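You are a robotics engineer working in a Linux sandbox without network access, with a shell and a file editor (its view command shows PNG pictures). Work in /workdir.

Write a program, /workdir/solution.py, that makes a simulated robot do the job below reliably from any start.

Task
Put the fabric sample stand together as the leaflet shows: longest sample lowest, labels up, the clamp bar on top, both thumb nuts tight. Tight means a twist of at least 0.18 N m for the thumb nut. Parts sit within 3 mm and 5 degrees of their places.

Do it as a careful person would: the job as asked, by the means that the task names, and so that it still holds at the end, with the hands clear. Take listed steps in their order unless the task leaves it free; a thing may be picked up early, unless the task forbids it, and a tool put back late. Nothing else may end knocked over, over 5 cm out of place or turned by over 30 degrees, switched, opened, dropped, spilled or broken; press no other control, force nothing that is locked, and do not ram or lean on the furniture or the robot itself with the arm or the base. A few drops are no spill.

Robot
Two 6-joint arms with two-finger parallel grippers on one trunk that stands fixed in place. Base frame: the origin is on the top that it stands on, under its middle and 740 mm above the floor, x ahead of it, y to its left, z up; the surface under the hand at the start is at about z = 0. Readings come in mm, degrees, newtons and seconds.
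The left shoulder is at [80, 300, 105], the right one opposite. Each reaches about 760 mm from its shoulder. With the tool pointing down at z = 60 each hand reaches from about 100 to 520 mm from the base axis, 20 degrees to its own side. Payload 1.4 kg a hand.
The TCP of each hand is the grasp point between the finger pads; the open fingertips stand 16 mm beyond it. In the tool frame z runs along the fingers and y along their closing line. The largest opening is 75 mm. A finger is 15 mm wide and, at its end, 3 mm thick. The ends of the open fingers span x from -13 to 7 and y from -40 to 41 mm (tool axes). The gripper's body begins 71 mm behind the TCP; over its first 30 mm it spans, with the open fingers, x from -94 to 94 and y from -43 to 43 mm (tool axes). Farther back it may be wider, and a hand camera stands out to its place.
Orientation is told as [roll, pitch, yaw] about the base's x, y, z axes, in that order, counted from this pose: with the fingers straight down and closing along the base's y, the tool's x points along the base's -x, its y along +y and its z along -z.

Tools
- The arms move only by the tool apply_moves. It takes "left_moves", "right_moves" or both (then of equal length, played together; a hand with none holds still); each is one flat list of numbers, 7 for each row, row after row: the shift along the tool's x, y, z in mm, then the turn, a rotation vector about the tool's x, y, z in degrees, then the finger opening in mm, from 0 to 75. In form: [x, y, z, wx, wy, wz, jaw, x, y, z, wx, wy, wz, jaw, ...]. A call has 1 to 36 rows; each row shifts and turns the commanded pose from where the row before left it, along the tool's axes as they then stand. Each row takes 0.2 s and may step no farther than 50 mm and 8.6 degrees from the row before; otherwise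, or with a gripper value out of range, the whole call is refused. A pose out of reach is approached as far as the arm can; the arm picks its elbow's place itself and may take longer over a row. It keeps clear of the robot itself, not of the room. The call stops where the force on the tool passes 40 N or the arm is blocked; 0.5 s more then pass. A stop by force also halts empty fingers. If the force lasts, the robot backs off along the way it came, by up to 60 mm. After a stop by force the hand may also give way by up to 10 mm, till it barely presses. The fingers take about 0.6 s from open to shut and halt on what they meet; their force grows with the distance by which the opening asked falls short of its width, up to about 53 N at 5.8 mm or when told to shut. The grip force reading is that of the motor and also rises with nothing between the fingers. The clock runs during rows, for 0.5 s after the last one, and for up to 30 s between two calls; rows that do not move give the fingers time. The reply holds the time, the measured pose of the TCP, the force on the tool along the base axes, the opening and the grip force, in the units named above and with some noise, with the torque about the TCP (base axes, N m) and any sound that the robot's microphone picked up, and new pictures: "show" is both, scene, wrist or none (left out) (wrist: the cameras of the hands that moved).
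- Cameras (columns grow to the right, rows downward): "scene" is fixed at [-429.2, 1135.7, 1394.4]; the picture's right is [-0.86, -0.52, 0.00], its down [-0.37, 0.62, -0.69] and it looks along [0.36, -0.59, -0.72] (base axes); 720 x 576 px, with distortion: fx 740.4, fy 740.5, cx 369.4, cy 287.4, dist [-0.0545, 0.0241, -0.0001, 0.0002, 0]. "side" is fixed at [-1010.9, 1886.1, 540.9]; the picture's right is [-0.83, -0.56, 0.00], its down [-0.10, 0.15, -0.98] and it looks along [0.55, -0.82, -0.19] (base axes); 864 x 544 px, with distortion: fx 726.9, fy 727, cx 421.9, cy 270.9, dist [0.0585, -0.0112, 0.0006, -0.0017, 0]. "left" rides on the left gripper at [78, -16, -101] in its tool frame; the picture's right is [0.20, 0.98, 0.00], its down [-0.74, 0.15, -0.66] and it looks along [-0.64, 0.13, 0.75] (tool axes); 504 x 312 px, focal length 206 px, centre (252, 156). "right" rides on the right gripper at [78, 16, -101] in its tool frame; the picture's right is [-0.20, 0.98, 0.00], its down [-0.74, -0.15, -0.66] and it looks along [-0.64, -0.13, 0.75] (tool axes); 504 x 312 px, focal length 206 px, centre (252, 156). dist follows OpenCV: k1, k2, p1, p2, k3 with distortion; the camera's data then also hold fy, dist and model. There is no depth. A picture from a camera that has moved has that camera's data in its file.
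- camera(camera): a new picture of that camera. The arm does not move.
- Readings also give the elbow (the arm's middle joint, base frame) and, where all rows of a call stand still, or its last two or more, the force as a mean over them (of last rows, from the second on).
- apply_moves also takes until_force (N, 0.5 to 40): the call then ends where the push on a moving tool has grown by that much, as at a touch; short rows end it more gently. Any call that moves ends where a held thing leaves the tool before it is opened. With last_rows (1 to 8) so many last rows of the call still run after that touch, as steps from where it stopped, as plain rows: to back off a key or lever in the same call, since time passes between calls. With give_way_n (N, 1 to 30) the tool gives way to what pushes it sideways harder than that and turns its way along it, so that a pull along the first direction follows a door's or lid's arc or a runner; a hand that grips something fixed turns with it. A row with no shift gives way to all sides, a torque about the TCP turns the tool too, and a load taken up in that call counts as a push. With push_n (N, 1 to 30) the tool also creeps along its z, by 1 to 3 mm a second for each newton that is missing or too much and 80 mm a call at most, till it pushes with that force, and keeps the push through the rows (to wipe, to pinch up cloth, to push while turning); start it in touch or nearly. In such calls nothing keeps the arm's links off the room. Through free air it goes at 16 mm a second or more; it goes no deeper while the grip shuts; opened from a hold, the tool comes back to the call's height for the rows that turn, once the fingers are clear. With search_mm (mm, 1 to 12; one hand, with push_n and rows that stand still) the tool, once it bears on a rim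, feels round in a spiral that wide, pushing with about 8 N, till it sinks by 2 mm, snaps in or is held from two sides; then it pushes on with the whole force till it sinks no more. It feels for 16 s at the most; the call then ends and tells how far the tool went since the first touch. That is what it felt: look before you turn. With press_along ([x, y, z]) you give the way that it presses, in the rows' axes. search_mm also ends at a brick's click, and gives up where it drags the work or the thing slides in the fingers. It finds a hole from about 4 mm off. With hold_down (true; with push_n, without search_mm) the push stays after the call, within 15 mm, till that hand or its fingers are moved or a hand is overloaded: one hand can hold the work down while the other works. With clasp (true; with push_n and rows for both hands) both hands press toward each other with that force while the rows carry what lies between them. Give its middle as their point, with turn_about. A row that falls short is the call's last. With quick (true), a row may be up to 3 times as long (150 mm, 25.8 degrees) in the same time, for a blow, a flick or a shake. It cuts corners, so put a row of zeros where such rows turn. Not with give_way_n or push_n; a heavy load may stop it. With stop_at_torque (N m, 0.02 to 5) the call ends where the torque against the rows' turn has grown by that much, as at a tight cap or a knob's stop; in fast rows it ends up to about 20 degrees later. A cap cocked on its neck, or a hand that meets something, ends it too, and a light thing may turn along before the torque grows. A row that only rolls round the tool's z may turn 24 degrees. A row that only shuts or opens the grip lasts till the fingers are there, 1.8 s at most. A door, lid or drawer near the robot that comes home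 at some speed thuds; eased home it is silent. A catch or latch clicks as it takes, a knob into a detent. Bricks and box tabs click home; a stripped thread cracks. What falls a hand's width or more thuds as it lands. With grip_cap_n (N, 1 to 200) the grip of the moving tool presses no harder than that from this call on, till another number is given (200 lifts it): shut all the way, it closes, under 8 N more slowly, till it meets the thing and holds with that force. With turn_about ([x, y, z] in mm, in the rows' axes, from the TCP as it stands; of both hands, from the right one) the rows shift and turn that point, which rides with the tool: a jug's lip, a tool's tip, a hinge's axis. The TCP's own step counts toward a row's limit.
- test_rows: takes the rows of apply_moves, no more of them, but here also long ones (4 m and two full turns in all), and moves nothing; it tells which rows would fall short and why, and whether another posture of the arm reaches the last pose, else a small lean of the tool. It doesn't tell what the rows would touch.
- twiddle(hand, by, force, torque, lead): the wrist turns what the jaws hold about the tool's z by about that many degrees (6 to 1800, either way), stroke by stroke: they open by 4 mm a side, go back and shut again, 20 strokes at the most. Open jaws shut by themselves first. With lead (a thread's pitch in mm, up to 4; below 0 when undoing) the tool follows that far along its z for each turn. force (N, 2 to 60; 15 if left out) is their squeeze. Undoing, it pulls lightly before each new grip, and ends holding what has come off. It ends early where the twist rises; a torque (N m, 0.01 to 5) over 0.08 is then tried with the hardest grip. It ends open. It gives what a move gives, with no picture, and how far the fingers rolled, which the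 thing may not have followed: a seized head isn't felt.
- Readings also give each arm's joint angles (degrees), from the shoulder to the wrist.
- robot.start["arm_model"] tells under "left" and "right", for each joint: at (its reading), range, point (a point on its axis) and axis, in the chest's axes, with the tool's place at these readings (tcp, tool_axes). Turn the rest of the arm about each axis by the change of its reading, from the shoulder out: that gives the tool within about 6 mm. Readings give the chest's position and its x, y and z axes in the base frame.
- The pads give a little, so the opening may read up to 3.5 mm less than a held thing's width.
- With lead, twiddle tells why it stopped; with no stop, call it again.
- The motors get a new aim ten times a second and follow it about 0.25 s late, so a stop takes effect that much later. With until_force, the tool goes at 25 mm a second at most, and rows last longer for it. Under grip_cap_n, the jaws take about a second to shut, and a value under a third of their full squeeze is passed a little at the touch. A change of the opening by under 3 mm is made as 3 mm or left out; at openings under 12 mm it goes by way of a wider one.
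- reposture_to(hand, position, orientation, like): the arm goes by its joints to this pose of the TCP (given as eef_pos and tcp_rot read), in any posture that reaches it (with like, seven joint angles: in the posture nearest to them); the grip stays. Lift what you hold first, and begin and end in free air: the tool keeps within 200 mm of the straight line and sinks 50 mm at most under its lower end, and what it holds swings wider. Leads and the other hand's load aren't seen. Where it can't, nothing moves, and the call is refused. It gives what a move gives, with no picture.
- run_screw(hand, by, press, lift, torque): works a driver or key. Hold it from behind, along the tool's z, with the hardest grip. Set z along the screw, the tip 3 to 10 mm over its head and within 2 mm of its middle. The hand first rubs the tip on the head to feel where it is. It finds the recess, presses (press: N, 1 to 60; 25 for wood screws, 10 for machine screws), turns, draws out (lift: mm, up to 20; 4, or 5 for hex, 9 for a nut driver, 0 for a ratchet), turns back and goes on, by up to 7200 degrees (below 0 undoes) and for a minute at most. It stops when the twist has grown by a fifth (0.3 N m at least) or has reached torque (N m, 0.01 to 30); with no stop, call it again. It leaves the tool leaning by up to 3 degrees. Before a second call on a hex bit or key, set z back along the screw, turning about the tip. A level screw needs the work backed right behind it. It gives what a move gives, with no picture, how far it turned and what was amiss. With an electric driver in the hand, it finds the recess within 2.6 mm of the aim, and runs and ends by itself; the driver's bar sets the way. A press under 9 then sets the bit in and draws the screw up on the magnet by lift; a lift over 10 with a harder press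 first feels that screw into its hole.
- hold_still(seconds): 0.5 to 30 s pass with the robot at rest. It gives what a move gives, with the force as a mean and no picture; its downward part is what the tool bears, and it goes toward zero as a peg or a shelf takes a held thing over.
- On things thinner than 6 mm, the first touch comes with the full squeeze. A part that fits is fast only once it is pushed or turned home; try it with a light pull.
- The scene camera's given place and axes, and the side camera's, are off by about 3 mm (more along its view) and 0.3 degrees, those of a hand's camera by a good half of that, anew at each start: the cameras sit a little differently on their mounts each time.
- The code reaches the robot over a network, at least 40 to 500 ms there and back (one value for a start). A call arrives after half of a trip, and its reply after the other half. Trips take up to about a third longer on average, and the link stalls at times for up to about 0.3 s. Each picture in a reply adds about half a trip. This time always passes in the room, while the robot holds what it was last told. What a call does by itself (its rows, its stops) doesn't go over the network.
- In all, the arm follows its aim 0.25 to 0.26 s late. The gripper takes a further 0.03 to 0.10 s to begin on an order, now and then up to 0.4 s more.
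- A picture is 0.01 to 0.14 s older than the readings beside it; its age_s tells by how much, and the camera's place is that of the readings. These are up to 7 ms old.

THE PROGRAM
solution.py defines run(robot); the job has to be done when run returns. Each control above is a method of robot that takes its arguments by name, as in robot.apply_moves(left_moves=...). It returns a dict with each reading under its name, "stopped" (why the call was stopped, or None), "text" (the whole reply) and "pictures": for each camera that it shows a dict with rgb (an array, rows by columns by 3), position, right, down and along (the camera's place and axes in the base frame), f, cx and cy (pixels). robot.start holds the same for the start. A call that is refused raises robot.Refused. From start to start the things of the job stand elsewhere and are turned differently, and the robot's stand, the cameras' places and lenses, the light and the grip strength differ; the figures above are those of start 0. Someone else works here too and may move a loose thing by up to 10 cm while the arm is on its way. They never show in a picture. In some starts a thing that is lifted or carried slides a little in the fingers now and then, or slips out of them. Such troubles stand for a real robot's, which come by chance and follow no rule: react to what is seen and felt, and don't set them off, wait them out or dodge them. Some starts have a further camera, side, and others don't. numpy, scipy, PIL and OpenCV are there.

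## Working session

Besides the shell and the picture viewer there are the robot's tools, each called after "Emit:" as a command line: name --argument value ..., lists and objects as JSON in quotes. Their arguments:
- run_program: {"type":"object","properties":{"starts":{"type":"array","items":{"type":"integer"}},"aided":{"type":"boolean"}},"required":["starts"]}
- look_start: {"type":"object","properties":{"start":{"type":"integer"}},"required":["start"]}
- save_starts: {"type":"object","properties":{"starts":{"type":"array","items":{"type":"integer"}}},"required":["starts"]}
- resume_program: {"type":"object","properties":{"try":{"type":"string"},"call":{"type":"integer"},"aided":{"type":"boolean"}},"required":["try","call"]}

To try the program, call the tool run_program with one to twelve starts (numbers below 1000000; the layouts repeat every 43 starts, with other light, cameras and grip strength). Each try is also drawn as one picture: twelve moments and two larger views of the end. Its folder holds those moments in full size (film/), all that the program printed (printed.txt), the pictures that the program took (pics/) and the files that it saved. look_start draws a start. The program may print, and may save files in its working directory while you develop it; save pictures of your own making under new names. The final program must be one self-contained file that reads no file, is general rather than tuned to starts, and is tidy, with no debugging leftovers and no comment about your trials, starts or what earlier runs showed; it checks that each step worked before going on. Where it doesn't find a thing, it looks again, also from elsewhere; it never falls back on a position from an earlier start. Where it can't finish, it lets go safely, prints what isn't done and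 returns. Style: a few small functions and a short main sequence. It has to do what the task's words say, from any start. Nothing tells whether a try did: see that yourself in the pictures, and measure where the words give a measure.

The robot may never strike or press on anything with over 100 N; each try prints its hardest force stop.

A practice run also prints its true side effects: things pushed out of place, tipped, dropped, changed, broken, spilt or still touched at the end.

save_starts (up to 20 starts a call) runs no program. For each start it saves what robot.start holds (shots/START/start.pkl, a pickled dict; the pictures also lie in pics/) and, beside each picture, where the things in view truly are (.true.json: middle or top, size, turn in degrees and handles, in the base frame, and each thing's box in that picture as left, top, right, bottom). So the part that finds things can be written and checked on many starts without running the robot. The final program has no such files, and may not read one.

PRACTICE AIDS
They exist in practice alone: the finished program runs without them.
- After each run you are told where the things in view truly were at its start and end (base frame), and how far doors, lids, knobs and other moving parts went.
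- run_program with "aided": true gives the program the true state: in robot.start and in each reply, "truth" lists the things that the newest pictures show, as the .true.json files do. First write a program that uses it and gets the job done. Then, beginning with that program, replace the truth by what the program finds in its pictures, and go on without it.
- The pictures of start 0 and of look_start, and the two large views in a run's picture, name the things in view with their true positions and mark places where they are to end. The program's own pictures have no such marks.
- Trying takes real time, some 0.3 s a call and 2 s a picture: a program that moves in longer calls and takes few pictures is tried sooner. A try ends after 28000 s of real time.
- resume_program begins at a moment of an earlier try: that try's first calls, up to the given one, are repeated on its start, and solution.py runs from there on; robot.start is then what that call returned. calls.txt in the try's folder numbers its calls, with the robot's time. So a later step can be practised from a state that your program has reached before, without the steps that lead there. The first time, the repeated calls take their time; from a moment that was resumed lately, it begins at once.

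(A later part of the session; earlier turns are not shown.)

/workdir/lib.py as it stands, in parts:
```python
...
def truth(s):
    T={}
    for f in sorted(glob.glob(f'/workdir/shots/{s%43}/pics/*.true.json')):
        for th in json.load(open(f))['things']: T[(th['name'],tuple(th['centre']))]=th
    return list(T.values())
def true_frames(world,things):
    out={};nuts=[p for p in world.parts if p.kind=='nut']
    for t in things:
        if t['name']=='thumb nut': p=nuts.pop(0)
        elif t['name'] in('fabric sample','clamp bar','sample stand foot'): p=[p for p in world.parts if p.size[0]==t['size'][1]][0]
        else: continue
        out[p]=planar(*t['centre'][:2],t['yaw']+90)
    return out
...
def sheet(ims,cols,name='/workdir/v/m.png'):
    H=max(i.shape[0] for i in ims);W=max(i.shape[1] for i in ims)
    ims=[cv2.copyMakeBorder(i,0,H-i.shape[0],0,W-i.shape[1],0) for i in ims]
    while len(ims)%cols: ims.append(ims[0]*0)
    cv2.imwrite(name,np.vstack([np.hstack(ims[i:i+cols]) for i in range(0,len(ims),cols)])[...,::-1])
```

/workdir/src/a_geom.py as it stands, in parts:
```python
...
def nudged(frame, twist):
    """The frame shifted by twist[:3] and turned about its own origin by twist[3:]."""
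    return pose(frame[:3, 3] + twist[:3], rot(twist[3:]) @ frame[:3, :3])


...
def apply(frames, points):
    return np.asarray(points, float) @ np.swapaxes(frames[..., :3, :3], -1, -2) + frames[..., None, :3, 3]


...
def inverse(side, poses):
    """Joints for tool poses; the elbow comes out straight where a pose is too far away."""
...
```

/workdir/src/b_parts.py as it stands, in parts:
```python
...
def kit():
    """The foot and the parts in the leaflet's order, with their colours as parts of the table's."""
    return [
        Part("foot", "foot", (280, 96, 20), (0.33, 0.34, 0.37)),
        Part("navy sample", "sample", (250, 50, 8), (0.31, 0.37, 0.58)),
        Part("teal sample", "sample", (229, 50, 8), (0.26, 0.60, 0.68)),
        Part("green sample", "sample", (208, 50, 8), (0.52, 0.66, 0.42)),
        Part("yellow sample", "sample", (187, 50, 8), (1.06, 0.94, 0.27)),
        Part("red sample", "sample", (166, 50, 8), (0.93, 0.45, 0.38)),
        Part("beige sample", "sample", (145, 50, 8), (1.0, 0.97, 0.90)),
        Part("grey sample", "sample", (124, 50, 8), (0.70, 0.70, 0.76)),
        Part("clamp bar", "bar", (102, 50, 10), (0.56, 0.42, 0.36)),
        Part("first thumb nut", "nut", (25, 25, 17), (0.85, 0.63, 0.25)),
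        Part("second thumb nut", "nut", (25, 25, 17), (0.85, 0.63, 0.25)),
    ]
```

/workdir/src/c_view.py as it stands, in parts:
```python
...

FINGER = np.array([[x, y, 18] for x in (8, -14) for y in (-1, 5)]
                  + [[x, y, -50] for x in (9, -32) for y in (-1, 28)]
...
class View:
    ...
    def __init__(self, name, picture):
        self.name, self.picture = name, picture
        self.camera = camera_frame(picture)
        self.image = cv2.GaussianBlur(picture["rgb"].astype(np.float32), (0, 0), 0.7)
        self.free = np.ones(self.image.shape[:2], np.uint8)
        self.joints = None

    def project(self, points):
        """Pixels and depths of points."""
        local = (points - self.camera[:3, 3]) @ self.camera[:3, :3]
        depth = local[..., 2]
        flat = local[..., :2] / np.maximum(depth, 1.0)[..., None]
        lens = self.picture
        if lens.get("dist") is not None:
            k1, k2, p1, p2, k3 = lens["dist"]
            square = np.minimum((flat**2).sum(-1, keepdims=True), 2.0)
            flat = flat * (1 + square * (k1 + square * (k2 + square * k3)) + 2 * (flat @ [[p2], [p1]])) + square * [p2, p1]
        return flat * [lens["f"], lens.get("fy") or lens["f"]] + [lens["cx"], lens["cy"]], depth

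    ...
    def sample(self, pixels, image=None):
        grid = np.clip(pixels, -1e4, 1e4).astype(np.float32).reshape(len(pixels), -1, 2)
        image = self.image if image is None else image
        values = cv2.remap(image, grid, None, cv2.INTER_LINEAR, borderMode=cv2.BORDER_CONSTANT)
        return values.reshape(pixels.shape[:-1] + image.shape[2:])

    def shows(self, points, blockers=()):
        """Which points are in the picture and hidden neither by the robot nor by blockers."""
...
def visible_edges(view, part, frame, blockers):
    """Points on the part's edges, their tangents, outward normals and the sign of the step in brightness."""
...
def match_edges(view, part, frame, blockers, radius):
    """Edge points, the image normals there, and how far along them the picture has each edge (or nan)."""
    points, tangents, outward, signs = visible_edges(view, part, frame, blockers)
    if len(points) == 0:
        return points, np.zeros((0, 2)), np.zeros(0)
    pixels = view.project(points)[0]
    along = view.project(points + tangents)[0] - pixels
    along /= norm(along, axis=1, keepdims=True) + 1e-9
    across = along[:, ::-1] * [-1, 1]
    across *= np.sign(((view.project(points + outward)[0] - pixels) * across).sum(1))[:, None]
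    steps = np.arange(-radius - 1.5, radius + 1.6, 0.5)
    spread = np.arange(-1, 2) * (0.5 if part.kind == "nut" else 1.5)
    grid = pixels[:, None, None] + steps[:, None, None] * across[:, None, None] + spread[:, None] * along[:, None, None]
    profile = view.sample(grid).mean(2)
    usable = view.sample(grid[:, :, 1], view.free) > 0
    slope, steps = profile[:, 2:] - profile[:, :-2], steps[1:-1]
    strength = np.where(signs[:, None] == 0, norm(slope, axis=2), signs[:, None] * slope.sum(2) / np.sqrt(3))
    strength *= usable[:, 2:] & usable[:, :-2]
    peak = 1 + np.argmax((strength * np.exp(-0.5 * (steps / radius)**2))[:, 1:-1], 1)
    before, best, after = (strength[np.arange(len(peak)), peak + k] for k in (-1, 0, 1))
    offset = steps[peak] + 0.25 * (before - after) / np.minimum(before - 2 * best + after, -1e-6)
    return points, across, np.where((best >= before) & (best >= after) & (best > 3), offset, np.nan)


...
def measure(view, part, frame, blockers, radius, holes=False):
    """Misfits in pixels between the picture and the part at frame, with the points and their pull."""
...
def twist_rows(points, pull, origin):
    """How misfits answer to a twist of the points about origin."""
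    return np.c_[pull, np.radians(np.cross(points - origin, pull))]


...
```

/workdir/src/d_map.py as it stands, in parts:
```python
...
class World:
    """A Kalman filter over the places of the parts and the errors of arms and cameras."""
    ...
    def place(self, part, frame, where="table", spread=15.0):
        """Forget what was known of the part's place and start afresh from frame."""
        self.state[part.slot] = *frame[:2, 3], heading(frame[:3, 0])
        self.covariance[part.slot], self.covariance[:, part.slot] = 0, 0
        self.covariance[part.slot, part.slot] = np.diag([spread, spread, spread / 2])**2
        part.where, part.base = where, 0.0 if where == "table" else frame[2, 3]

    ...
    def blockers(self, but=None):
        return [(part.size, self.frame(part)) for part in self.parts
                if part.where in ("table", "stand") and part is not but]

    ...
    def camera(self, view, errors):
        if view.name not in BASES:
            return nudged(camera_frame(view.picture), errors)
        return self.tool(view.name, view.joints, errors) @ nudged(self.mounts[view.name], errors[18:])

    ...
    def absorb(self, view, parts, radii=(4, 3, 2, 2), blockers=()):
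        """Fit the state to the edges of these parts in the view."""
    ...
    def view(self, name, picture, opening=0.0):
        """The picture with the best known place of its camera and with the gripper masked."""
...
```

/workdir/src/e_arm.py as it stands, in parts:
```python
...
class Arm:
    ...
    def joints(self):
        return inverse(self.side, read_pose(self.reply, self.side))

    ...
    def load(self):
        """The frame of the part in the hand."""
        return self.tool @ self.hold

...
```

View /workdir/v/m.png

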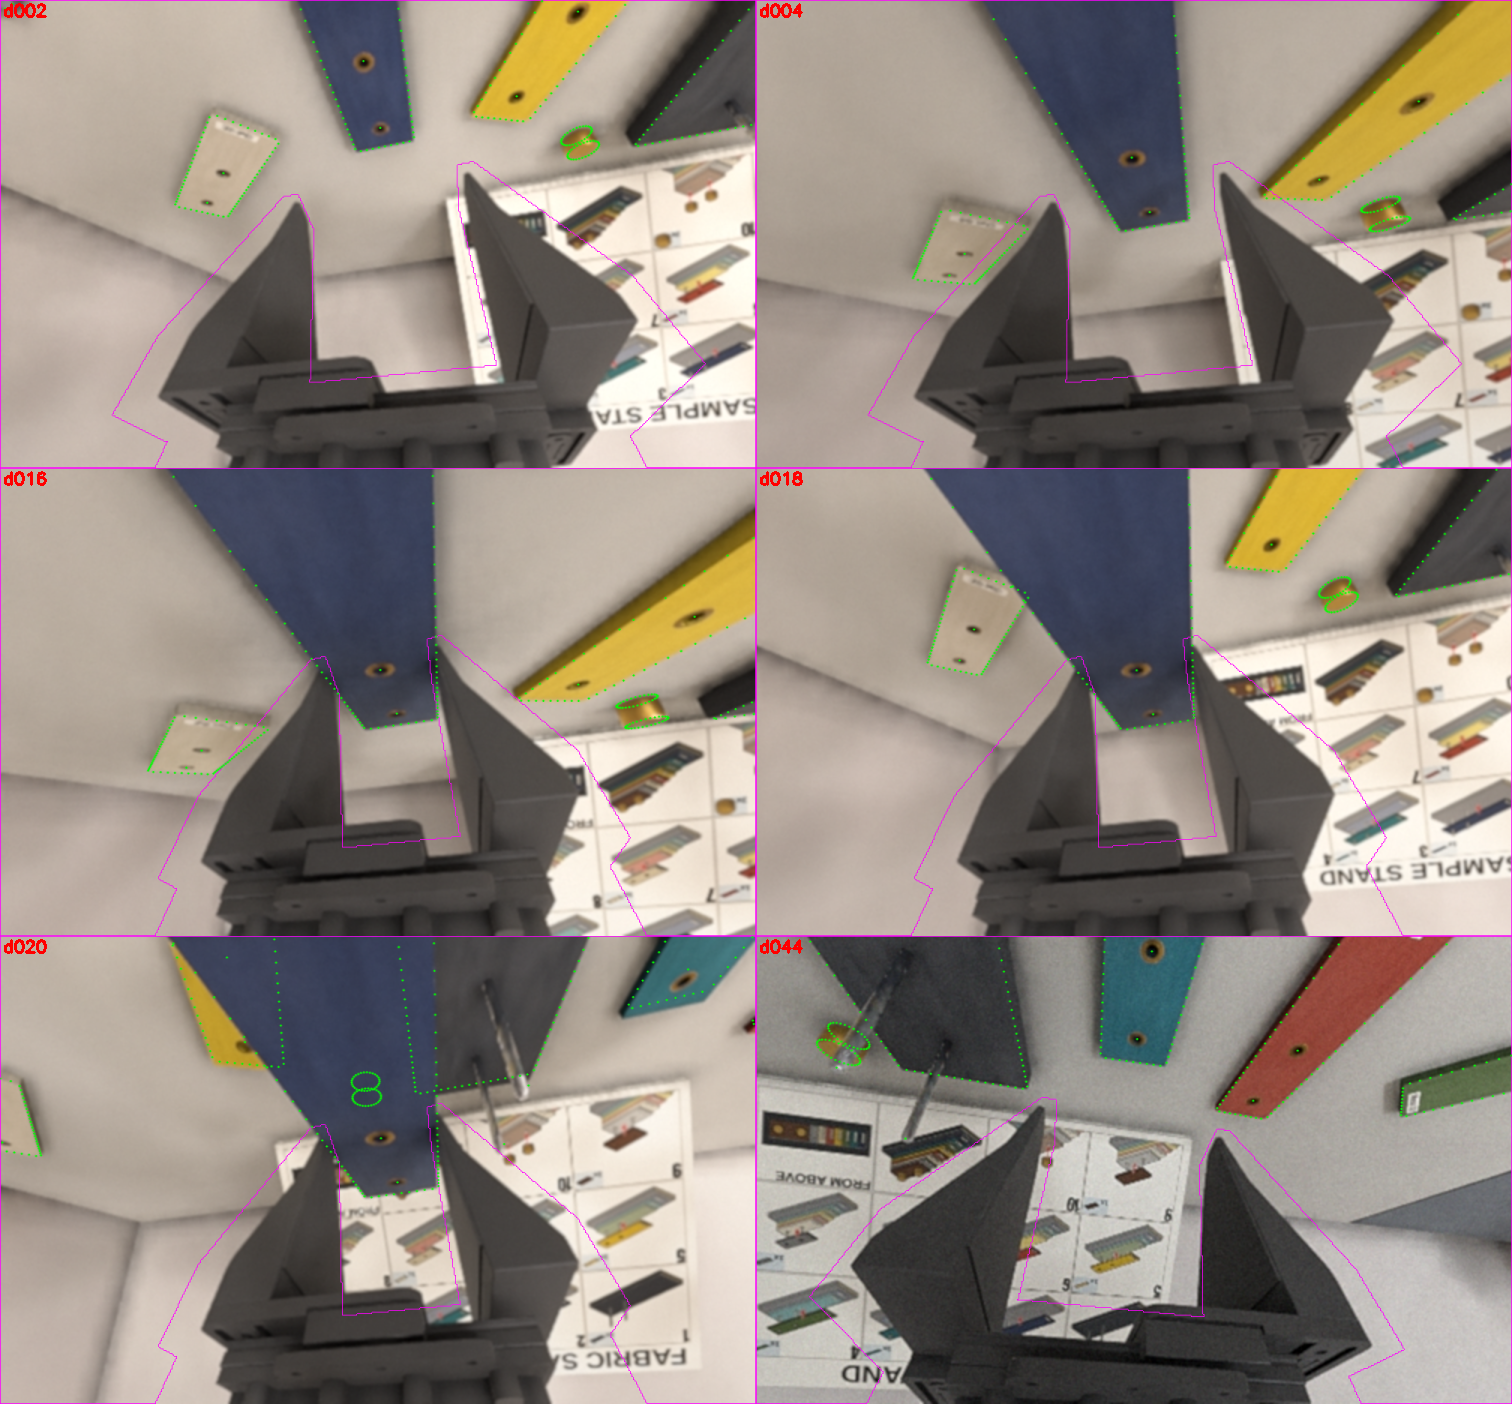

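```bash
cd /workdir && python3 - <<'EOF'
from lib import *
log=pickle.load(open('runs/009_start0/log.pkl','rb'))
ims=[]
for l in log:
    if l['name']=='camera':
        r=l['reply'];h=l['kw']['camera']
        print(l['n'],h,[(t['size'],t['centre'],t['yaw'],t['tilt'],t['foot_top_z']) for t in r['truth'] if t['centre'][2]>10 and 'fabric' in t['name']])
        if l['n'] in(20,32,39,62): ims.append(cv2.resize(r['pictures'][h]['rgb'][:230,100:440],None,fx=2.8,fy=2.8,interpolation=cv2.INTER_CUBIC))
sheet(ims,2)
EOF
cat t/ba.py
```

```text
2 right []
4 right []
16 right []
18 right [([50.0, 250.0, 8.0], [325.0, -237.0, 116.0], -91.0, 1, [111.0, 122.0])]
20 right [([50.0, 250.0, 8.0], [354.0, -47.0, 108.0], -90.0, 1, [103.0, 114.0])]
32 right [([50.0, 250.0, 8.0], [359.0, 22.0, 102.0], -90.0, 1, [97.0, 106.0])]
39 right [([50.0, 250.0, 8.0], [359.0, 22.0, 101.0], -90.0, 1, [93.0, 108.0])]
41 right [([50.0, 250.0, 8.0], [356.0, 19.0, 116.0], -90.0, 1, [111.0, 122.0])]
44 left [([50.0, 250.0, 8.0], [335.0, -290.0, 130.0], -90.0, 17, [89.0, 171.0])]
46 left [([50.0, 250.0, 8.0], [335.0, -290.0, 130.0], -90.0, 17, [89.0, 171.0])]
58 left [([50.0, 250.0, 8.0], [334.0, -290.0, 130.0], -90.0, 17, [89.0, 171.0])]
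60 left [([50.0, 250.0, 8.0], [333.0, -290.0, 130.0], -90.0, 17, [89.0, 171.0]), ([50.0, 229.0, 8.0], [351.0, 139.0, 115.0], -87.0, 1, [111.0, 120.0])]
62 left [([50.0, 250.0, 8.0], [333.0, -290.0, 130.0], -90.0, 17, [89.0, 171.0]), ([50.0, 229.0, 8.0], [369.0, 89.0, 112.0], -90.0, 0, [107.0, 116.0])]
74 left [([50.0, 250.0, 8.0], [332.0, -290.0, 130.0], -90.0, 17, [89.0, 171.0]), ([50.0, 229.0, 8.0], [371.0, 19.0, 106.0], -90.0, 0, [101.0, 110.0])]
81 left [([50.0, 250.0, 8.0], [332.0, -290.0, 130.0], -90.0, 17, [89.0, 171.0]), ([50.0, 229.0, 8.0], [371.0, 20.0, 101.0], -90.0, 1, [95.0, 107.0])]
83 left [([50.0, 250.0, 8.0], [332.0, -290.0, 130.0], -90.0, 17, [89.0, 171.0]), ([50.0, 229.0, 8.0], [370.0, 20.0, 123.0], -90.0, 1, [117.0, 129.0])]
import sys;sys.path.insert(0,'/workdir')
from vis import *
from scipy.sparse import lil_matrix
run=sys.argv[1];st=int(run.split('start')[1])
log=pickle.load(open(f'runs/{run}/log.pkl','rb'))
B=boxes(st);V=[]
for l in log[1:]:
    h=l['hand'];r=l['reply']
    if h not in r['pictures']: continue
    c=r['pictures'][h];mask=cv2.dilate(grip_mask(c,hand_cam(r,h),r[h+'_width']),np.ones((3,3)))
    C,Ms,res=fit_cam(c,mask,B,campose(c))
    V.append(dict(l=l,h=h,c=c,mask=mask,C=C,Ms=Ms))
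fi=[i for i,b in enumerate(B) if b['W']>60][0]
B0=[dict(b) for b in B]
for it in range(3):
    C0=[v['C'] for v in V];nb=len(B)
    def unpack(x):
        BB=[dict(b,xy=b0['xy']+x[3*i:3*i+2],yaw=b0['yaw']+x[3*i+2]) for i,(b,b0) in enumerate(zip(B,B0))]
        return BB,x[3*nb],[nudge(C,x[3*nb+4+6*k:3*nb+10+6*k]) for k,C in enumerate(C0)]
    def res(x):
        BB,H,Cs=unpack(x);Ts=[bpose(b) for b in BB];out=[]
        for v,C in zip(V,Cs):
            P=np.vstack([(m[:,:3]*[1,1,(1+H/18 if i==fi else 1)])@T[:3,:3].T+T[:3,3] for i,(m,T) in enumerate(zip(v['Ms'],Ts))]);M=np.vstack(v['Ms'])
            out.append(((proj(C,v['c'],P)[0]-M[:,3:5])*M[:,5:7]).sum(1)+x[3*nb+1+M[:,7].astype(int)]*0)
        out.append(x[:3*nb]*2);out.append(x[3*nb+4:]*.01)
        return np.concatenate(out)
    x=np.zeros(3*nb+4+6*len(V));n=len(res(x));S=lil_matrix((n,len(x)),dtype=int);k=0
    for i,v in enumerate(V):
        m=sum(len(m) for m in v['Ms']);S[k:k+m,:3*nb+4]=1;S[k:k+m,3*nb+4+6*i:3*nb+10+6*i]=1;k+=m
    for i in range(3*nb): S[k+i,i]=1
    for i in range(6*len(V)): S[k+3*nb+i,3*nb+4+i]=1
    r=least_squares(res,x,jac_sparsity=S,loss='soft_l1',f_scale=.3,max_nfev=15,x_scale='jac')
    B,H,Cs=unpack(r.x);B[fi]['H']*=1+H/18
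    kinds=np.concatenate([np.vstack(v['Ms'])[:,7] for v in V]);f=r.fun[:len(kinds)]
    print('H',B[fi]['H'],[(np.median(f[kinds==k]).round(2),np.median(np.abs(f[kinds==k])).round(2)) for k in range(3)])
    for v,C in zip(V,Cs): v['C'],v['Ms'],v['res']=fit_cam(v['c'],v['mask'],B,C,(3,2))
print(r.x[:3*nb].reshape(-1,3).T)
for v in V:
    h=v['h'];r=v['l']['reply'];Tm=pose(r[h+'_eef_pos'],rpy2R(r[h+'_tcp_rot']));Tt=v['C']@np.linalg.inv(hand_cam(r,h))
    v['qm']=ik(h,Tm)[0];v['Tm']=Tm;v['Tt']=Tt
    print(h[0],f"{v['l']['tag']:8s}",v['qm'].round(0),'dp',(Tt[:3,3]-Tm[:3,3]).round(1),'dr',logr(Tt[:3,:3]@Tm[:3,:3].T).round(1),'dq',(ik(h,Tt)[0]-v['qm']).round(1),len(v['res']),np.median(np.abs(v['res'])).round(2))
pickle.dump((V,B),open(f'runs/{run}/ba.pkl','wb'))
```

View /workdir/v/m.png

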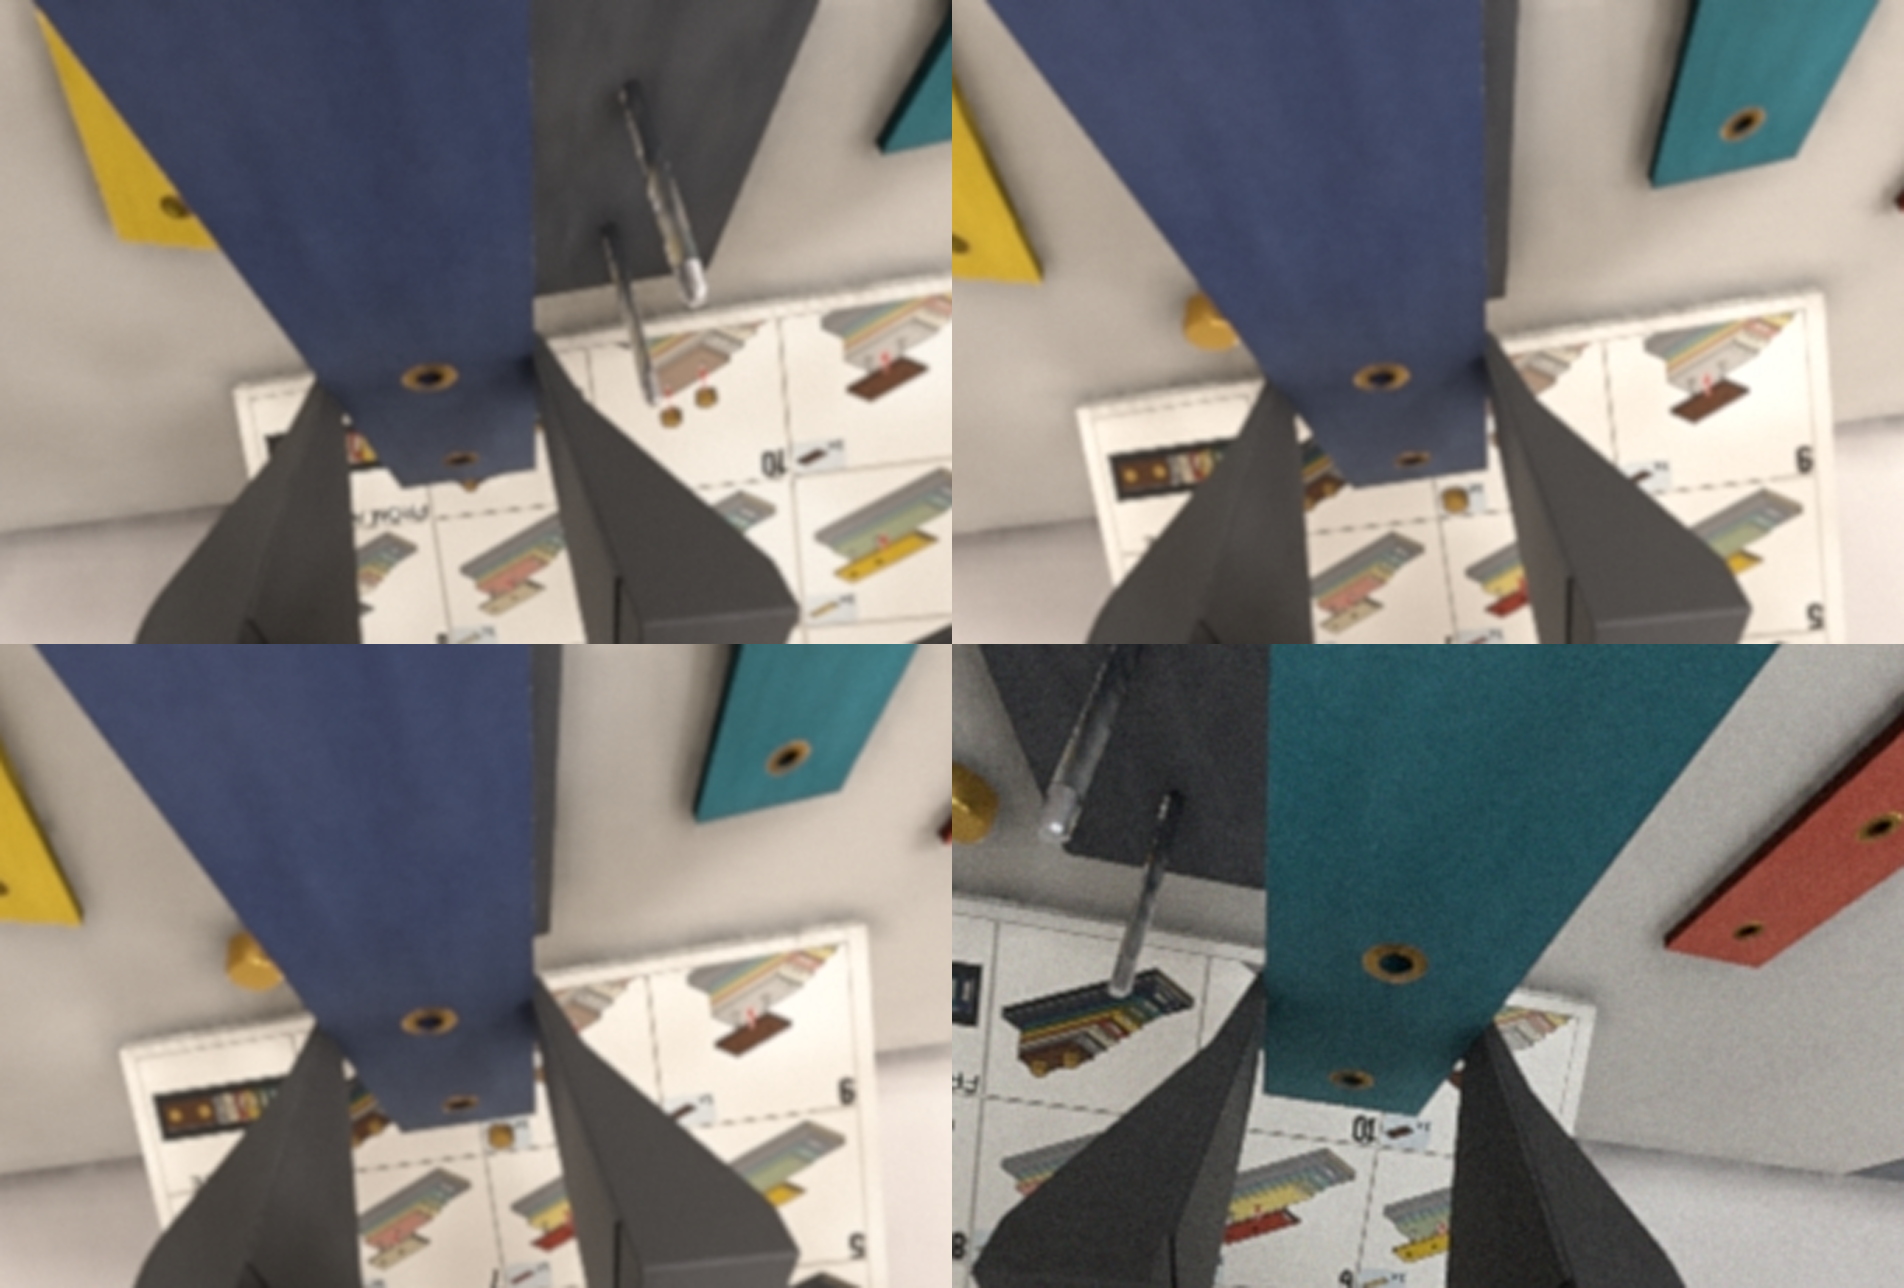

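```bash
cd /workdir && cat > t/ba2.py <<'EOF'
import sys;sys.path.insert(0,'/workdir')
from lib import *
from scipy.optimize import least_squares
from scipy.sparse import lil_matrix
log=pickle.load(open('runs/005_start0/log.pkl','rb'))
w=World(log[0]['reply']);TF=true_frames(w,truth(0))
for p,F in TF.items(): w.place(p,F,spread=.2)
parts=[p for p in w.parts if p.kind!='nut']
def fitcam(v,radii):
    for r in radii:
        ms=[measure(v,p,TF[p],w.blockers(p),r) for p in parts if norm(TF[p][:3,3]-v.camera[:3,3])<500]
        P,pull,mis,wt=(np.concatenate(c) for c in zip(*ms))
        A=-twist_rows(P,pull,v.camera[:3,3]);v.camera=nudged(v.camera,np.linalg.solve((A.T*wt)@A+np.eye(6)*.02,(A.T*wt)@mis))
V=[];seen=set()
for l in log[1:]:
    h=l['hand'];r=l['reply']
    if h not in r['pictures'] or l['tag'][0]=='j': continue
    v=w.view(h,r['pictures'][h],75)
    w.absorb(v,parts,(4,3) if h in seen else (16,12,8,5,3));seen.add(h)
    fitcam(v,(5,4,3,2,2));V.append(v)
G=np.zeros(12);X=np.zeros((len(parts),3))
for it in range(3):
    obs=[]
    for k,v in enumerate(V):
        for i,p in enumerate(parts):
            if norm(TF[p][:3,3]-v.camera[:3,3])>500: continue
            P,ac,mis=match_edges(v,p,TF[p],w.blockers(p),2.5);g=abs(np.nan_to_num(mis,nan=9))<2.2
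            sg=visible_edges(v,p,TF[p],w.blockers(p))[3]
            if g.any(): obs.append(np.c_[np.full(g.sum(),k),np.full(g.sum(),i),apply(inv(TF[p]),P[g]),v.project(P[g])[0]+ac[g]*mis[g,None],ac[g],sg[g]])
    O=np.vstack(obs);K=O[:,0].astype(int);I=O[:,1].astype(int);half=np.array([[p.size[0]/2,p.size[1]/2,p.size[2]] for p in parts])[I]
    onedge=(abs(abs(O[:,2:5])-half)<.01)*np.sign(O[:,2:5]);foot=I==0
    C0=np.array([v.camera for v in V]);F0=np.array([TF[p] for p in parts]);left=np.array([v.name=='left' for v in V])[K]
    def res(x):
        g=x[:12];px=x[12:12+X.size].reshape(-1,3);cx=x[12+X.size:].reshape(-1,6)
        P=O[:,2:5]+onedge*np.where(foot[:,None],g[3:6],g[:3])
        F=np.array([nudged(f,np.array([a,b,0,0,0,c])) for f,(a,b,c) in zip(F0,px)])[I]
        C=np.array([nudged(c,t) for c,t in zip(C0,cx)])[K]
        P=np.einsum('nij,nj->ni',F[:,:3,:3],P)+F[:,:3,3];L=np.einsum('nij,ni->nj',C[:,:3,:3],P-C[:,:3,3]);u=L[:,:2]/L[:,2:]
        uv=u*(1+g[9]/100*(u**2).sum(1,keepdims=True))*205.6*(1+np.where(left,g[6],g[11])[:,None]/100)+[252+g[7],156+g[8]]
        return np.r_[((uv-O[:,5:7])*O[:,7:9]).sum(1)+g[10]*(O[:,9]==0),px.ravel()*.7,cx.ravel()*.005,g*FIX]
    FIX=np.full(12,.01)
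    for a in sys.argv[1:]: FIX[int(a)]=100
    n=12+X.size+6*len(V);x=np.zeros(n);S=lil_matrix((len(res(x)),n),dtype=int);S[:len(O),:12]=1;r=np.arange(len(O))
    for j in range(3): S[r,12+3*I+j]=1
    for j in range(6): S[r,12+X.size+6*K+j]=1
    for j in range(n-12): S[len(O)+j,12+j]=1
    for j in range(12): S[len(O)+n-12+j,j]=1
    from scipy.optimize._numdiff import approx_derivative,group_columns
    grp=group_columns(S)
    for _ in range(6):
        f=res(x);J=approx_derivative(res,x,method='2-point',abs_step=1e-4,sparsity=(S,grp)).toarray();wt=np.ones(len(f));wt[:len(O)]=1/(1+(f[:len(O)]/.4)**2)
        Hs=(J.T*wt)@J;x-=np.linalg.solve(Hs,(J.T*wt)@f)
    f=res(x)[:len(O)]
    print('sample dL,dW,dH',x[:3],'foot',x[3:6],'f%',x[6],x[11],'cxy',x[7:9],'k1%',x[9:11],'med',np.median(abs(f)).round(3),len(O))
    print(' sd',np.sqrt(np.diag(inv(Hs))[:12])*.2,[ (s,np.median(f[(O[:,9]==s)&(foot==ft)]).round(2),np.median(abs(f[(O[:,9]==s)&(foot==ft)])).round(2)) for ft in(0,1) for s in(-1,0,1)])
    break
print(x[12:12+X.size].reshape(-1,3).T)
for v,t in zip(V,x[12+X.size:].reshape(-1,6)):
    T=nudged(v.camera,t)@inv(w.mounts[v.name]);print(v.name[0],v.joints.round(0),inverse(v.name,T)-v.joints)
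EOF
python3 t/ba2.py | head -40
```

```text
sample dL,dW,dH [-0.12 -0.   -0.76] foot [-0.31 -0.49 -1.6 ] f% -0.17673835525772574 0.19785774941891107 cxy [-0.32 -0.35] k1% [-0.04 -0.15] med 0.132 13427
 sd [0.03 0.01 0.01 0.05 0.02 0.02 0.06 0.03 0.14 0.01 0.01 0.06] [(-1, np.float64(0.06), np.float64(0.16)), (0, np.float64(0.01), np.float64(0.1)), (1, np.float64(-0.04), np.float64(0.12)), (-1, np.float64(0.0), np.float64(0.3)), (0, np.float64(-0.03), np.float64(0.13)), (1, np.float64(0.2), np.float64(0.33))]
[[-0.02  0.51  0.37  0.22 -0.33 -0.51 -0.35 -0.16  0.26]
 [ 0.14 -0.91  0.16  0.51 -0.42  0.36  0.18  0.09 -0.12]
 [-0.05 -0.36 -0.11  0.2   0.09  0.15  0.32 -0.19  0.31]]
l [-44.  25.  70.  70.  13.  42.] [ 0.17  0.22  0.4  -0.23 -0.39 -3.93]
l [  8.   0. 100.  75.   3.  43.] [ 0.55  0.02  0.47 -0.24 -1.01 -3.97]
l [-28.  16.  75.  80. -15. -65.] [ 0.21 -0.7   1.53 -1.42 -0.6  -3.14]
l [-13.   3.  96.  82.  -2. -16.] [-0.07 -0.09  0.69 -1.06 -0.8  -3.62]
l [-54.   8.  83.  80.   8.  -2.] [ 0.09  0.49  0.27 -0.38 -0.33 -3.73]
l [-19.  17.  77.  81.   8. -36.] [-0.56 -1.52  1.95 -1.11  0.11 -2.46]
l [-41. -17. 110.  73.  -5. -47.] [-0.89 -0.04  0.77 -0.94  0.29 -2.45]
l [-57.  19.  71.  79.  17.  69.] [ 0.47  0.69 -0.09  0.24 -0.45 -3.83]
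l [-30.  14.  80.  74. -10. -63.] [-0.14 -0.53  1.42 -1.28 -0.44 -2.96]
l [  1.  12.  80.  84. -18. -63.] [-0.22 -0.63  1.21 -1.37 -0.64 -3.  ]
l [-27. -16. 110.  75.   8.  41.] [ 0.61 -0.1   0.73 -0.43 -0.71 -4.  ]
l [-16.  17.  72.  84. -10. -29.] [-0.23 -0.32  0.94 -1.06 -0.36 -3.09]
l [-43.  24.  67.  75.   1.   9.] [ 0.05  0.61 -0.13 -0.   -0.38 -3.89]
l [ -7.   4.  88.  82.  -6. -34.] [-0.18 -0.21  0.76 -0.93 -0.51 -3.05]
l [-53.  14.  81.  81.   1.   3.] [ 0.15  0.56  0.21 -0.41 -0.28 -3.74]
l [-11.  18.  71.  85.  13.  32.] [ 0.36 -0.36  0.85 -0.52 -0.93 -3.95]
l [-23.  18.  78.  81.  -7.   2.] [ 0.31  0.22  0.25 -0.44 -0.28 -3.41]
l [ -5.  -5. 103.  70.  -2.  27.] [ 0.1  -0.16  0.75 -0.57 -0.76 -3.76]
l [-22.   2.  94.  73.   4. -27.] [ 0.16 -0.07  0.64 -0.82 -0.62 -3.21]
l [  8. -13. 102.  82. -12. -49.] [-0.04 -0.5   0.88 -0.86 -0.91 -3.35]
l [-29. -13. 113.  55.  -2.   7.] [ 0.12  0.17  0.37 -0.4  -0.32 -3.77]
l [-20.  16.  82.  79.  -5.  64.] [ 0.13 -0.27  1.03 -0.73 -0.38 -3.86]
l [-36.  28.  55.  81.  12.  32.] [ 0.4   0.64 -0.46  0.3  -0.6  -3.54]
r [ 48.  33.  58.  74. -14. -45.] [ 0.78 -0.93  1.64 -0.37 -0.4  -0.63]
r [ 13.  -3. 104.  73.  -2.  -2.] [ 0.05 -1.13  0.34  0.44 -0.03 -0.4 ]
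r [ 53.   1.  93.  73. -12. -48.] [ 0.91 -0.59  0.46  0.63 -0.36 -0.85]
r [ 14.   6.  88.  72. -13. -29.] [-0.14 -0.02 -0.52  0.98  0.5  -0.44]
r [ -2. -16. 108.  85.  10.  65.] [-1.77 -0.54 -0.06  0.11  0.75  1.47]
r [ 48.  15.  77.  86.   9. -16.] [ 0.11 -0.93  0.87 -0.03 -0.28 -0.14]
r [ 43.  -1. 102.  76.  -5.  11.] [ 0.3  -0.87  0.47  0.29 -0.1  -0.58]
r [ 50.   6.  93.  70.   4. -23.] [ 0.08 -0.98  0.87  0.19 -0.54 -0.2 ]
r [ 5.  3. 93. 69. 17. 64.] [-0.73 -1.29  0.83 -0.09  0.16 -0.06]
r [ 47.   7.  93.  77.  -4. -10.] [-0.03 -0.95  0.75  0.02  0.02 -0.14]
r [ 56.  19.  69.  80. -11. -12.] [ 0.3  -0.63  0.81  0.13 -0.2  -0.57]
r [49.  0. 97. 75. -7. 31.] [ 0.07 -0.7   0.47  0.24 -0.2  -0.36]
```

```bash
cd /workdir && python3 t/ba2.py 7 8 9 10 | head -2; python3 t/ba2.py 6 11 9 | head -2; python3 t/ba2.py 6 11 9 2 | head -2; python3 - <<'EOF'
from lib import *
import pickle
log=pickle.load(open('runs/009_start0/log.pkl','rb'))
l=[l for l in log if l['name']=='camera']
ims=[cv2.resize(l[1]['reply']['pictures']['right']['rgb'][0:150,320:504],None,fx=5,fy=5,interpolation=cv2.INTER_CUBIC),cv2.resize(l[2]['reply']['pictures']['right']['rgb'][40:190,320:504],None,fx=5,fy=5,interpolation=cv2.INTER_CUBIC)]
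sheet(ims,2)
EOF
```

```text
sample dL,dW,dH [-0.21 -0.11 -0.76] foot [-0.44 -0.56 -1.64] f% 0.014929309547549192 0.3246648490118656 cxy [-0. -0.] k1% [-0. -0.] med 0.137 13427
 sd [0.03 0.01 0.01 0.04 0.02 0.02 0.04 0.   0.   0.   0.   0.04] [(-1, np.float64(0.06), np.float64(0.15)), (0, np.float64(0.02), np.float64(0.11)), (1, np.float64(-0.04), np.float64(0.13)), (-1, np.float64(0.01), np.float64(0.28)), (0, np.float64(-0.02), np.float64(0.13)), (1, np.float64(0.18), np.float64(0.33))]
sample dL,dW,dH [-0.12 -0.01 -0.76] foot [-0.33 -0.49 -1.6 ] f% -0.00030344181514380586 0.00032249666725712805 cxy [-0.32 -0.45] k1% [-0.   -0.15] med 0.132 13427
 sd [0.03 0.01 0.01 0.04 0.02 0.02 0.   0.03 0.07 0.   0.01 0.  ] [(-1, np.float64(0.06), np.float64(0.16)), (0, np.float64(0.01), np.float64(0.1)), (1, np.float64(-0.03), np.float64(0.12)), (-1, np.float64(-0.0), np.float64(0.31)), (0, np.float64(-0.02), np.float64(0.13)), (1, np.float64(0.2), np.float64(0.32))]
sample dL,dW,dH [-0.03 -0.04 -0.01] foot [-0.02 -0.4  -1.02] f% -0.00024080976738781936 0.00042814380117970263 cxy [-0.23 -0.11] k1% [-0.   -0.17] med 0.161 13427
 sd [0.03 0.01 0.   0.04 0.02 0.02 0.   0.03 0.07 0.   0.01 0.  ] [(-1, np.float64(-0.05), np.float64(0.19)), (0, np.float64(0.01), np.float64(0.11)), (1, np.float64(0.09), np.float64(0.2)), (-1, np.float64(-0.02), np.float64(0.3)), (0, np.float64(-0.03), np.float64(0.13)), (1, np.float64(0.25), np.float64(0.39))]
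```

View /workdir/v/m.png

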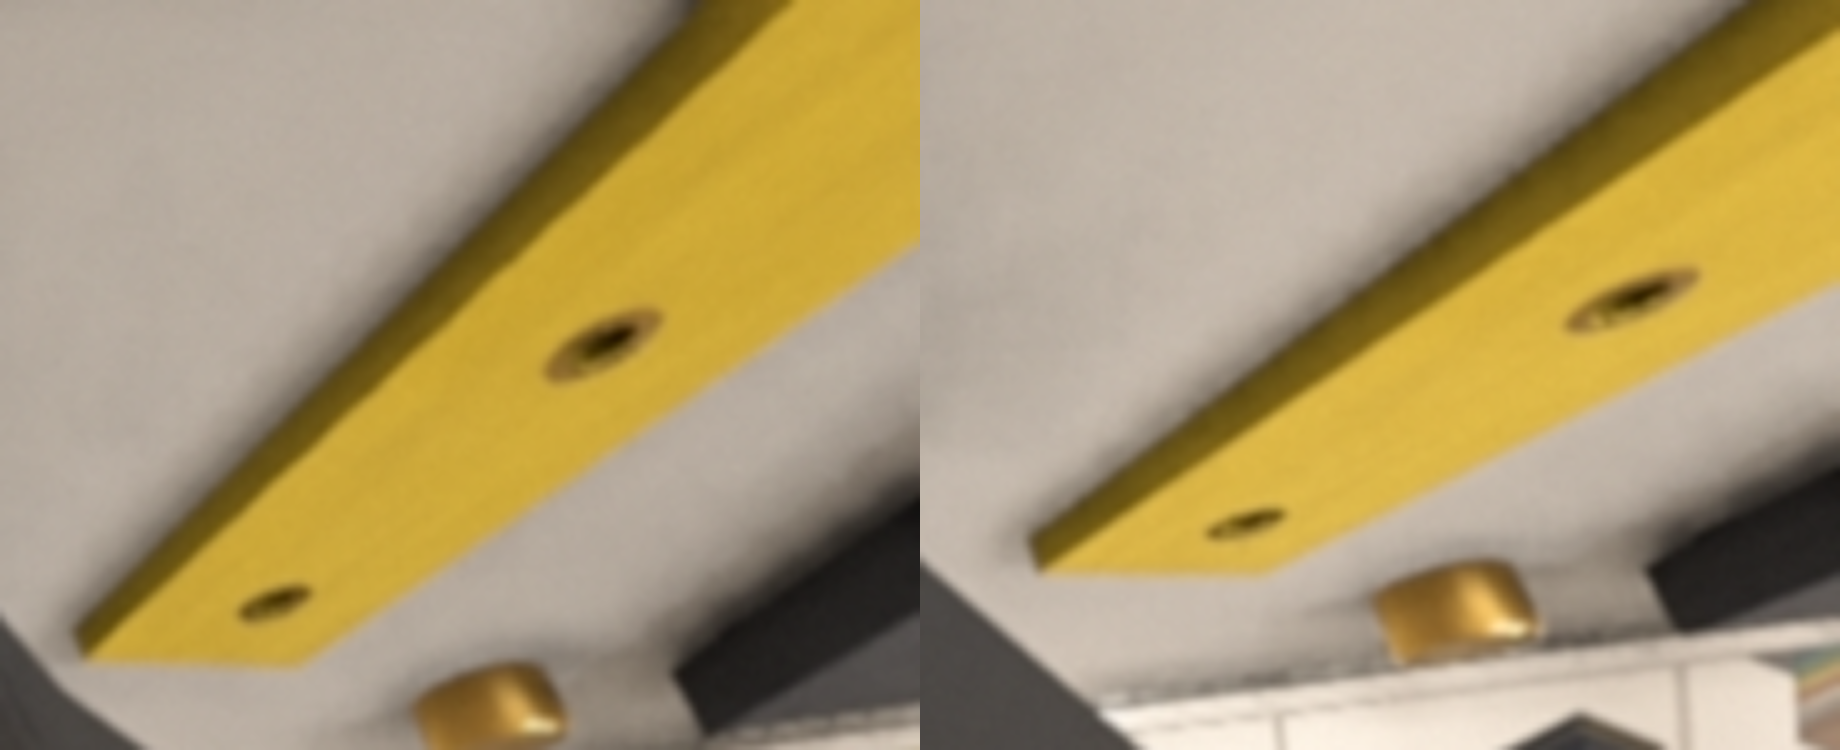

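```bash
cd /workdir && python3 - <<'EOF'
s=open('src/c_view.py').read()
s=s.replace('''        self.image = cv2.GaussianBlur(picture["rgb"].astype(np.float32), (0, 0), 0.7)
''','''        self.image = cv2.GaussianBlur((picture["rgb"].astype(np.float32) / 255)**GAMMA, (0, 0), 0.7)
''')
s=s.replace('''    profile = view.sample(grid).mean(2)
''','''    profile = view.sample(grid).mean(2)
    profile *= 255 / GAMMA * (profile.mean((1, 2), keepdims=True) + 1e-3)**(1 / GAMMA - 1)
''')
s=s.replace('[lens["cx"], lens["cy"]], depth','[lens["cx"] - 0.5, lens["cy"] - 0.5], depth')
s=s.replace('FINGER = np','GAMMA = float(__import__("os").environ.get("GAMMA",2.2))\nFINGER = np',1)
open('src/c_view.py','w').write(s)
s=open('src/b_parts.py').read().replace('(280, 96, 20)','(280, 96, 18)');open('src/b_parts.py','w').write(s)
EOF
for g in 1 1.6 2.2; do GAMMA=$g python3 t/ba2.py 6 11 9 | head -2; done
```

```text
sample dL,dW,dH [-0.14 -0.02 -0.8 ] foot [-0.22 -0.41  0.09] f% -0.000697980460086183 0.0004280058376561153 cxy [-0.39 -0.06] k1% [-0.   -0.14] med 0.139 13701
 sd [0.03 0.01 0.01 0.04 0.02 0.02 0.   0.03 0.07 0.   0.01 0.  ] [(-1, np.float64(0.06), np.float64(0.15)), (0, np.float64(0.02), np.float64(0.11)), (1, np.float64(-0.05), np.float64(0.13)), (-1, np.float64(-0.08), np.float64(0.32)), (0, np.float64(-0.04), np.float64(0.12)), (1, np.float64(0.43), np.float64(0.53))]
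sample dL,dW,dH [-0.12 -0.03 -0.37] foot [-0.3  -0.5   0.57] f% -0.0005147454127036971 0.0003468102504081407 cxy [-0.39 -0.13] k1% [-0.   -0.06] med 0.13 13949
 sd [0.03 0.01 0.01 0.04 0.02 0.02 0.   0.03 0.07 0.   0.01 0.  ] [(-1, np.float64(0.06), np.float64(0.14)), (0, np.float64(0.02), np.float64(0.1)), (1, np.float64(-0.06), np.float64(0.12)), (-1, np.float64(-0.07), np.float64(0.35)), (0, np.float64(-0.04), np.float64(0.12)), (1, np.float64(0.39), np.float64(0.5))]
sample dL,dW,dH [-0.2  -0.06  0.09] foot [-0.41 -0.57  1.02] f% -0.0004373654489855963 0.00030835979806246265 cxy [-0.34 -0.16] k1% [-0.   -0.01] med 0.128 13965
 sd [0.03 0.01 0.01 0.04 0.02 0.02 0.   0.03 0.07 0.   0.01 0.  ] [(-1, np.float64(0.06), np.float64(0.14)), (0, np.float64(0.01), np.float64(0.1)), (1, np.float64(-0.06), np.float64(0.12)), (-1, np.float64(-0.05), np.float64(0.36)), (0, np.float64(-0.03), np.float64(0.11)), (1, np.float64(0.39), np.float64(0.48))]
```

```bash
cd /workdir && python3 - <<'EOF'
from lib import *
log=pickle.load(open('runs/005_start0/log.pkl','rb'))
w=World(log[0]['reply']);TF=true_frames(w,truth(0))
for p,F in TF.items(): w.place(p,F,spread=.2)
parts=w.parts;seen=set();c=[]
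for l in log[1:]:
    h=l['hand'];r=l['reply']
    if h not in r['pictures'] or l['tag'][0]=='j': continue
    v=w.view(h,r['pictures'][h],75)
    w.absorb(v,parts,(4,3) if h in seen else (16,12,8,5,3));seen.add(h)
    for cx,cy in product((-140,140),(-48,48)):
        P=apply(TF[w.foot],[[cx,cy,10]])
        u,z=v.project(P)
        if v.shows(P)[0] and 30<u[0,0]<470 and 30<u[0,1]<280: c.append((norm(P-v.camera[:3,3])*(1 if h=='right' else 1.2),u[0],v))
c.sort(key=lambda x:x[0]);ims=[]
for d,u,v in c[:8]:
    x,y=np.int32(u);im=v.picture['rgb'][y-30:y+30,x-30:x+30]
    ims.append(cv2.resize(np.uint8(255*(im/255.)**.6),None,fx=6,fy=6,interpolation=cv2.INTER_CUBIC))
sheet(ims,4)
EOF
```

```text
(no output)
```

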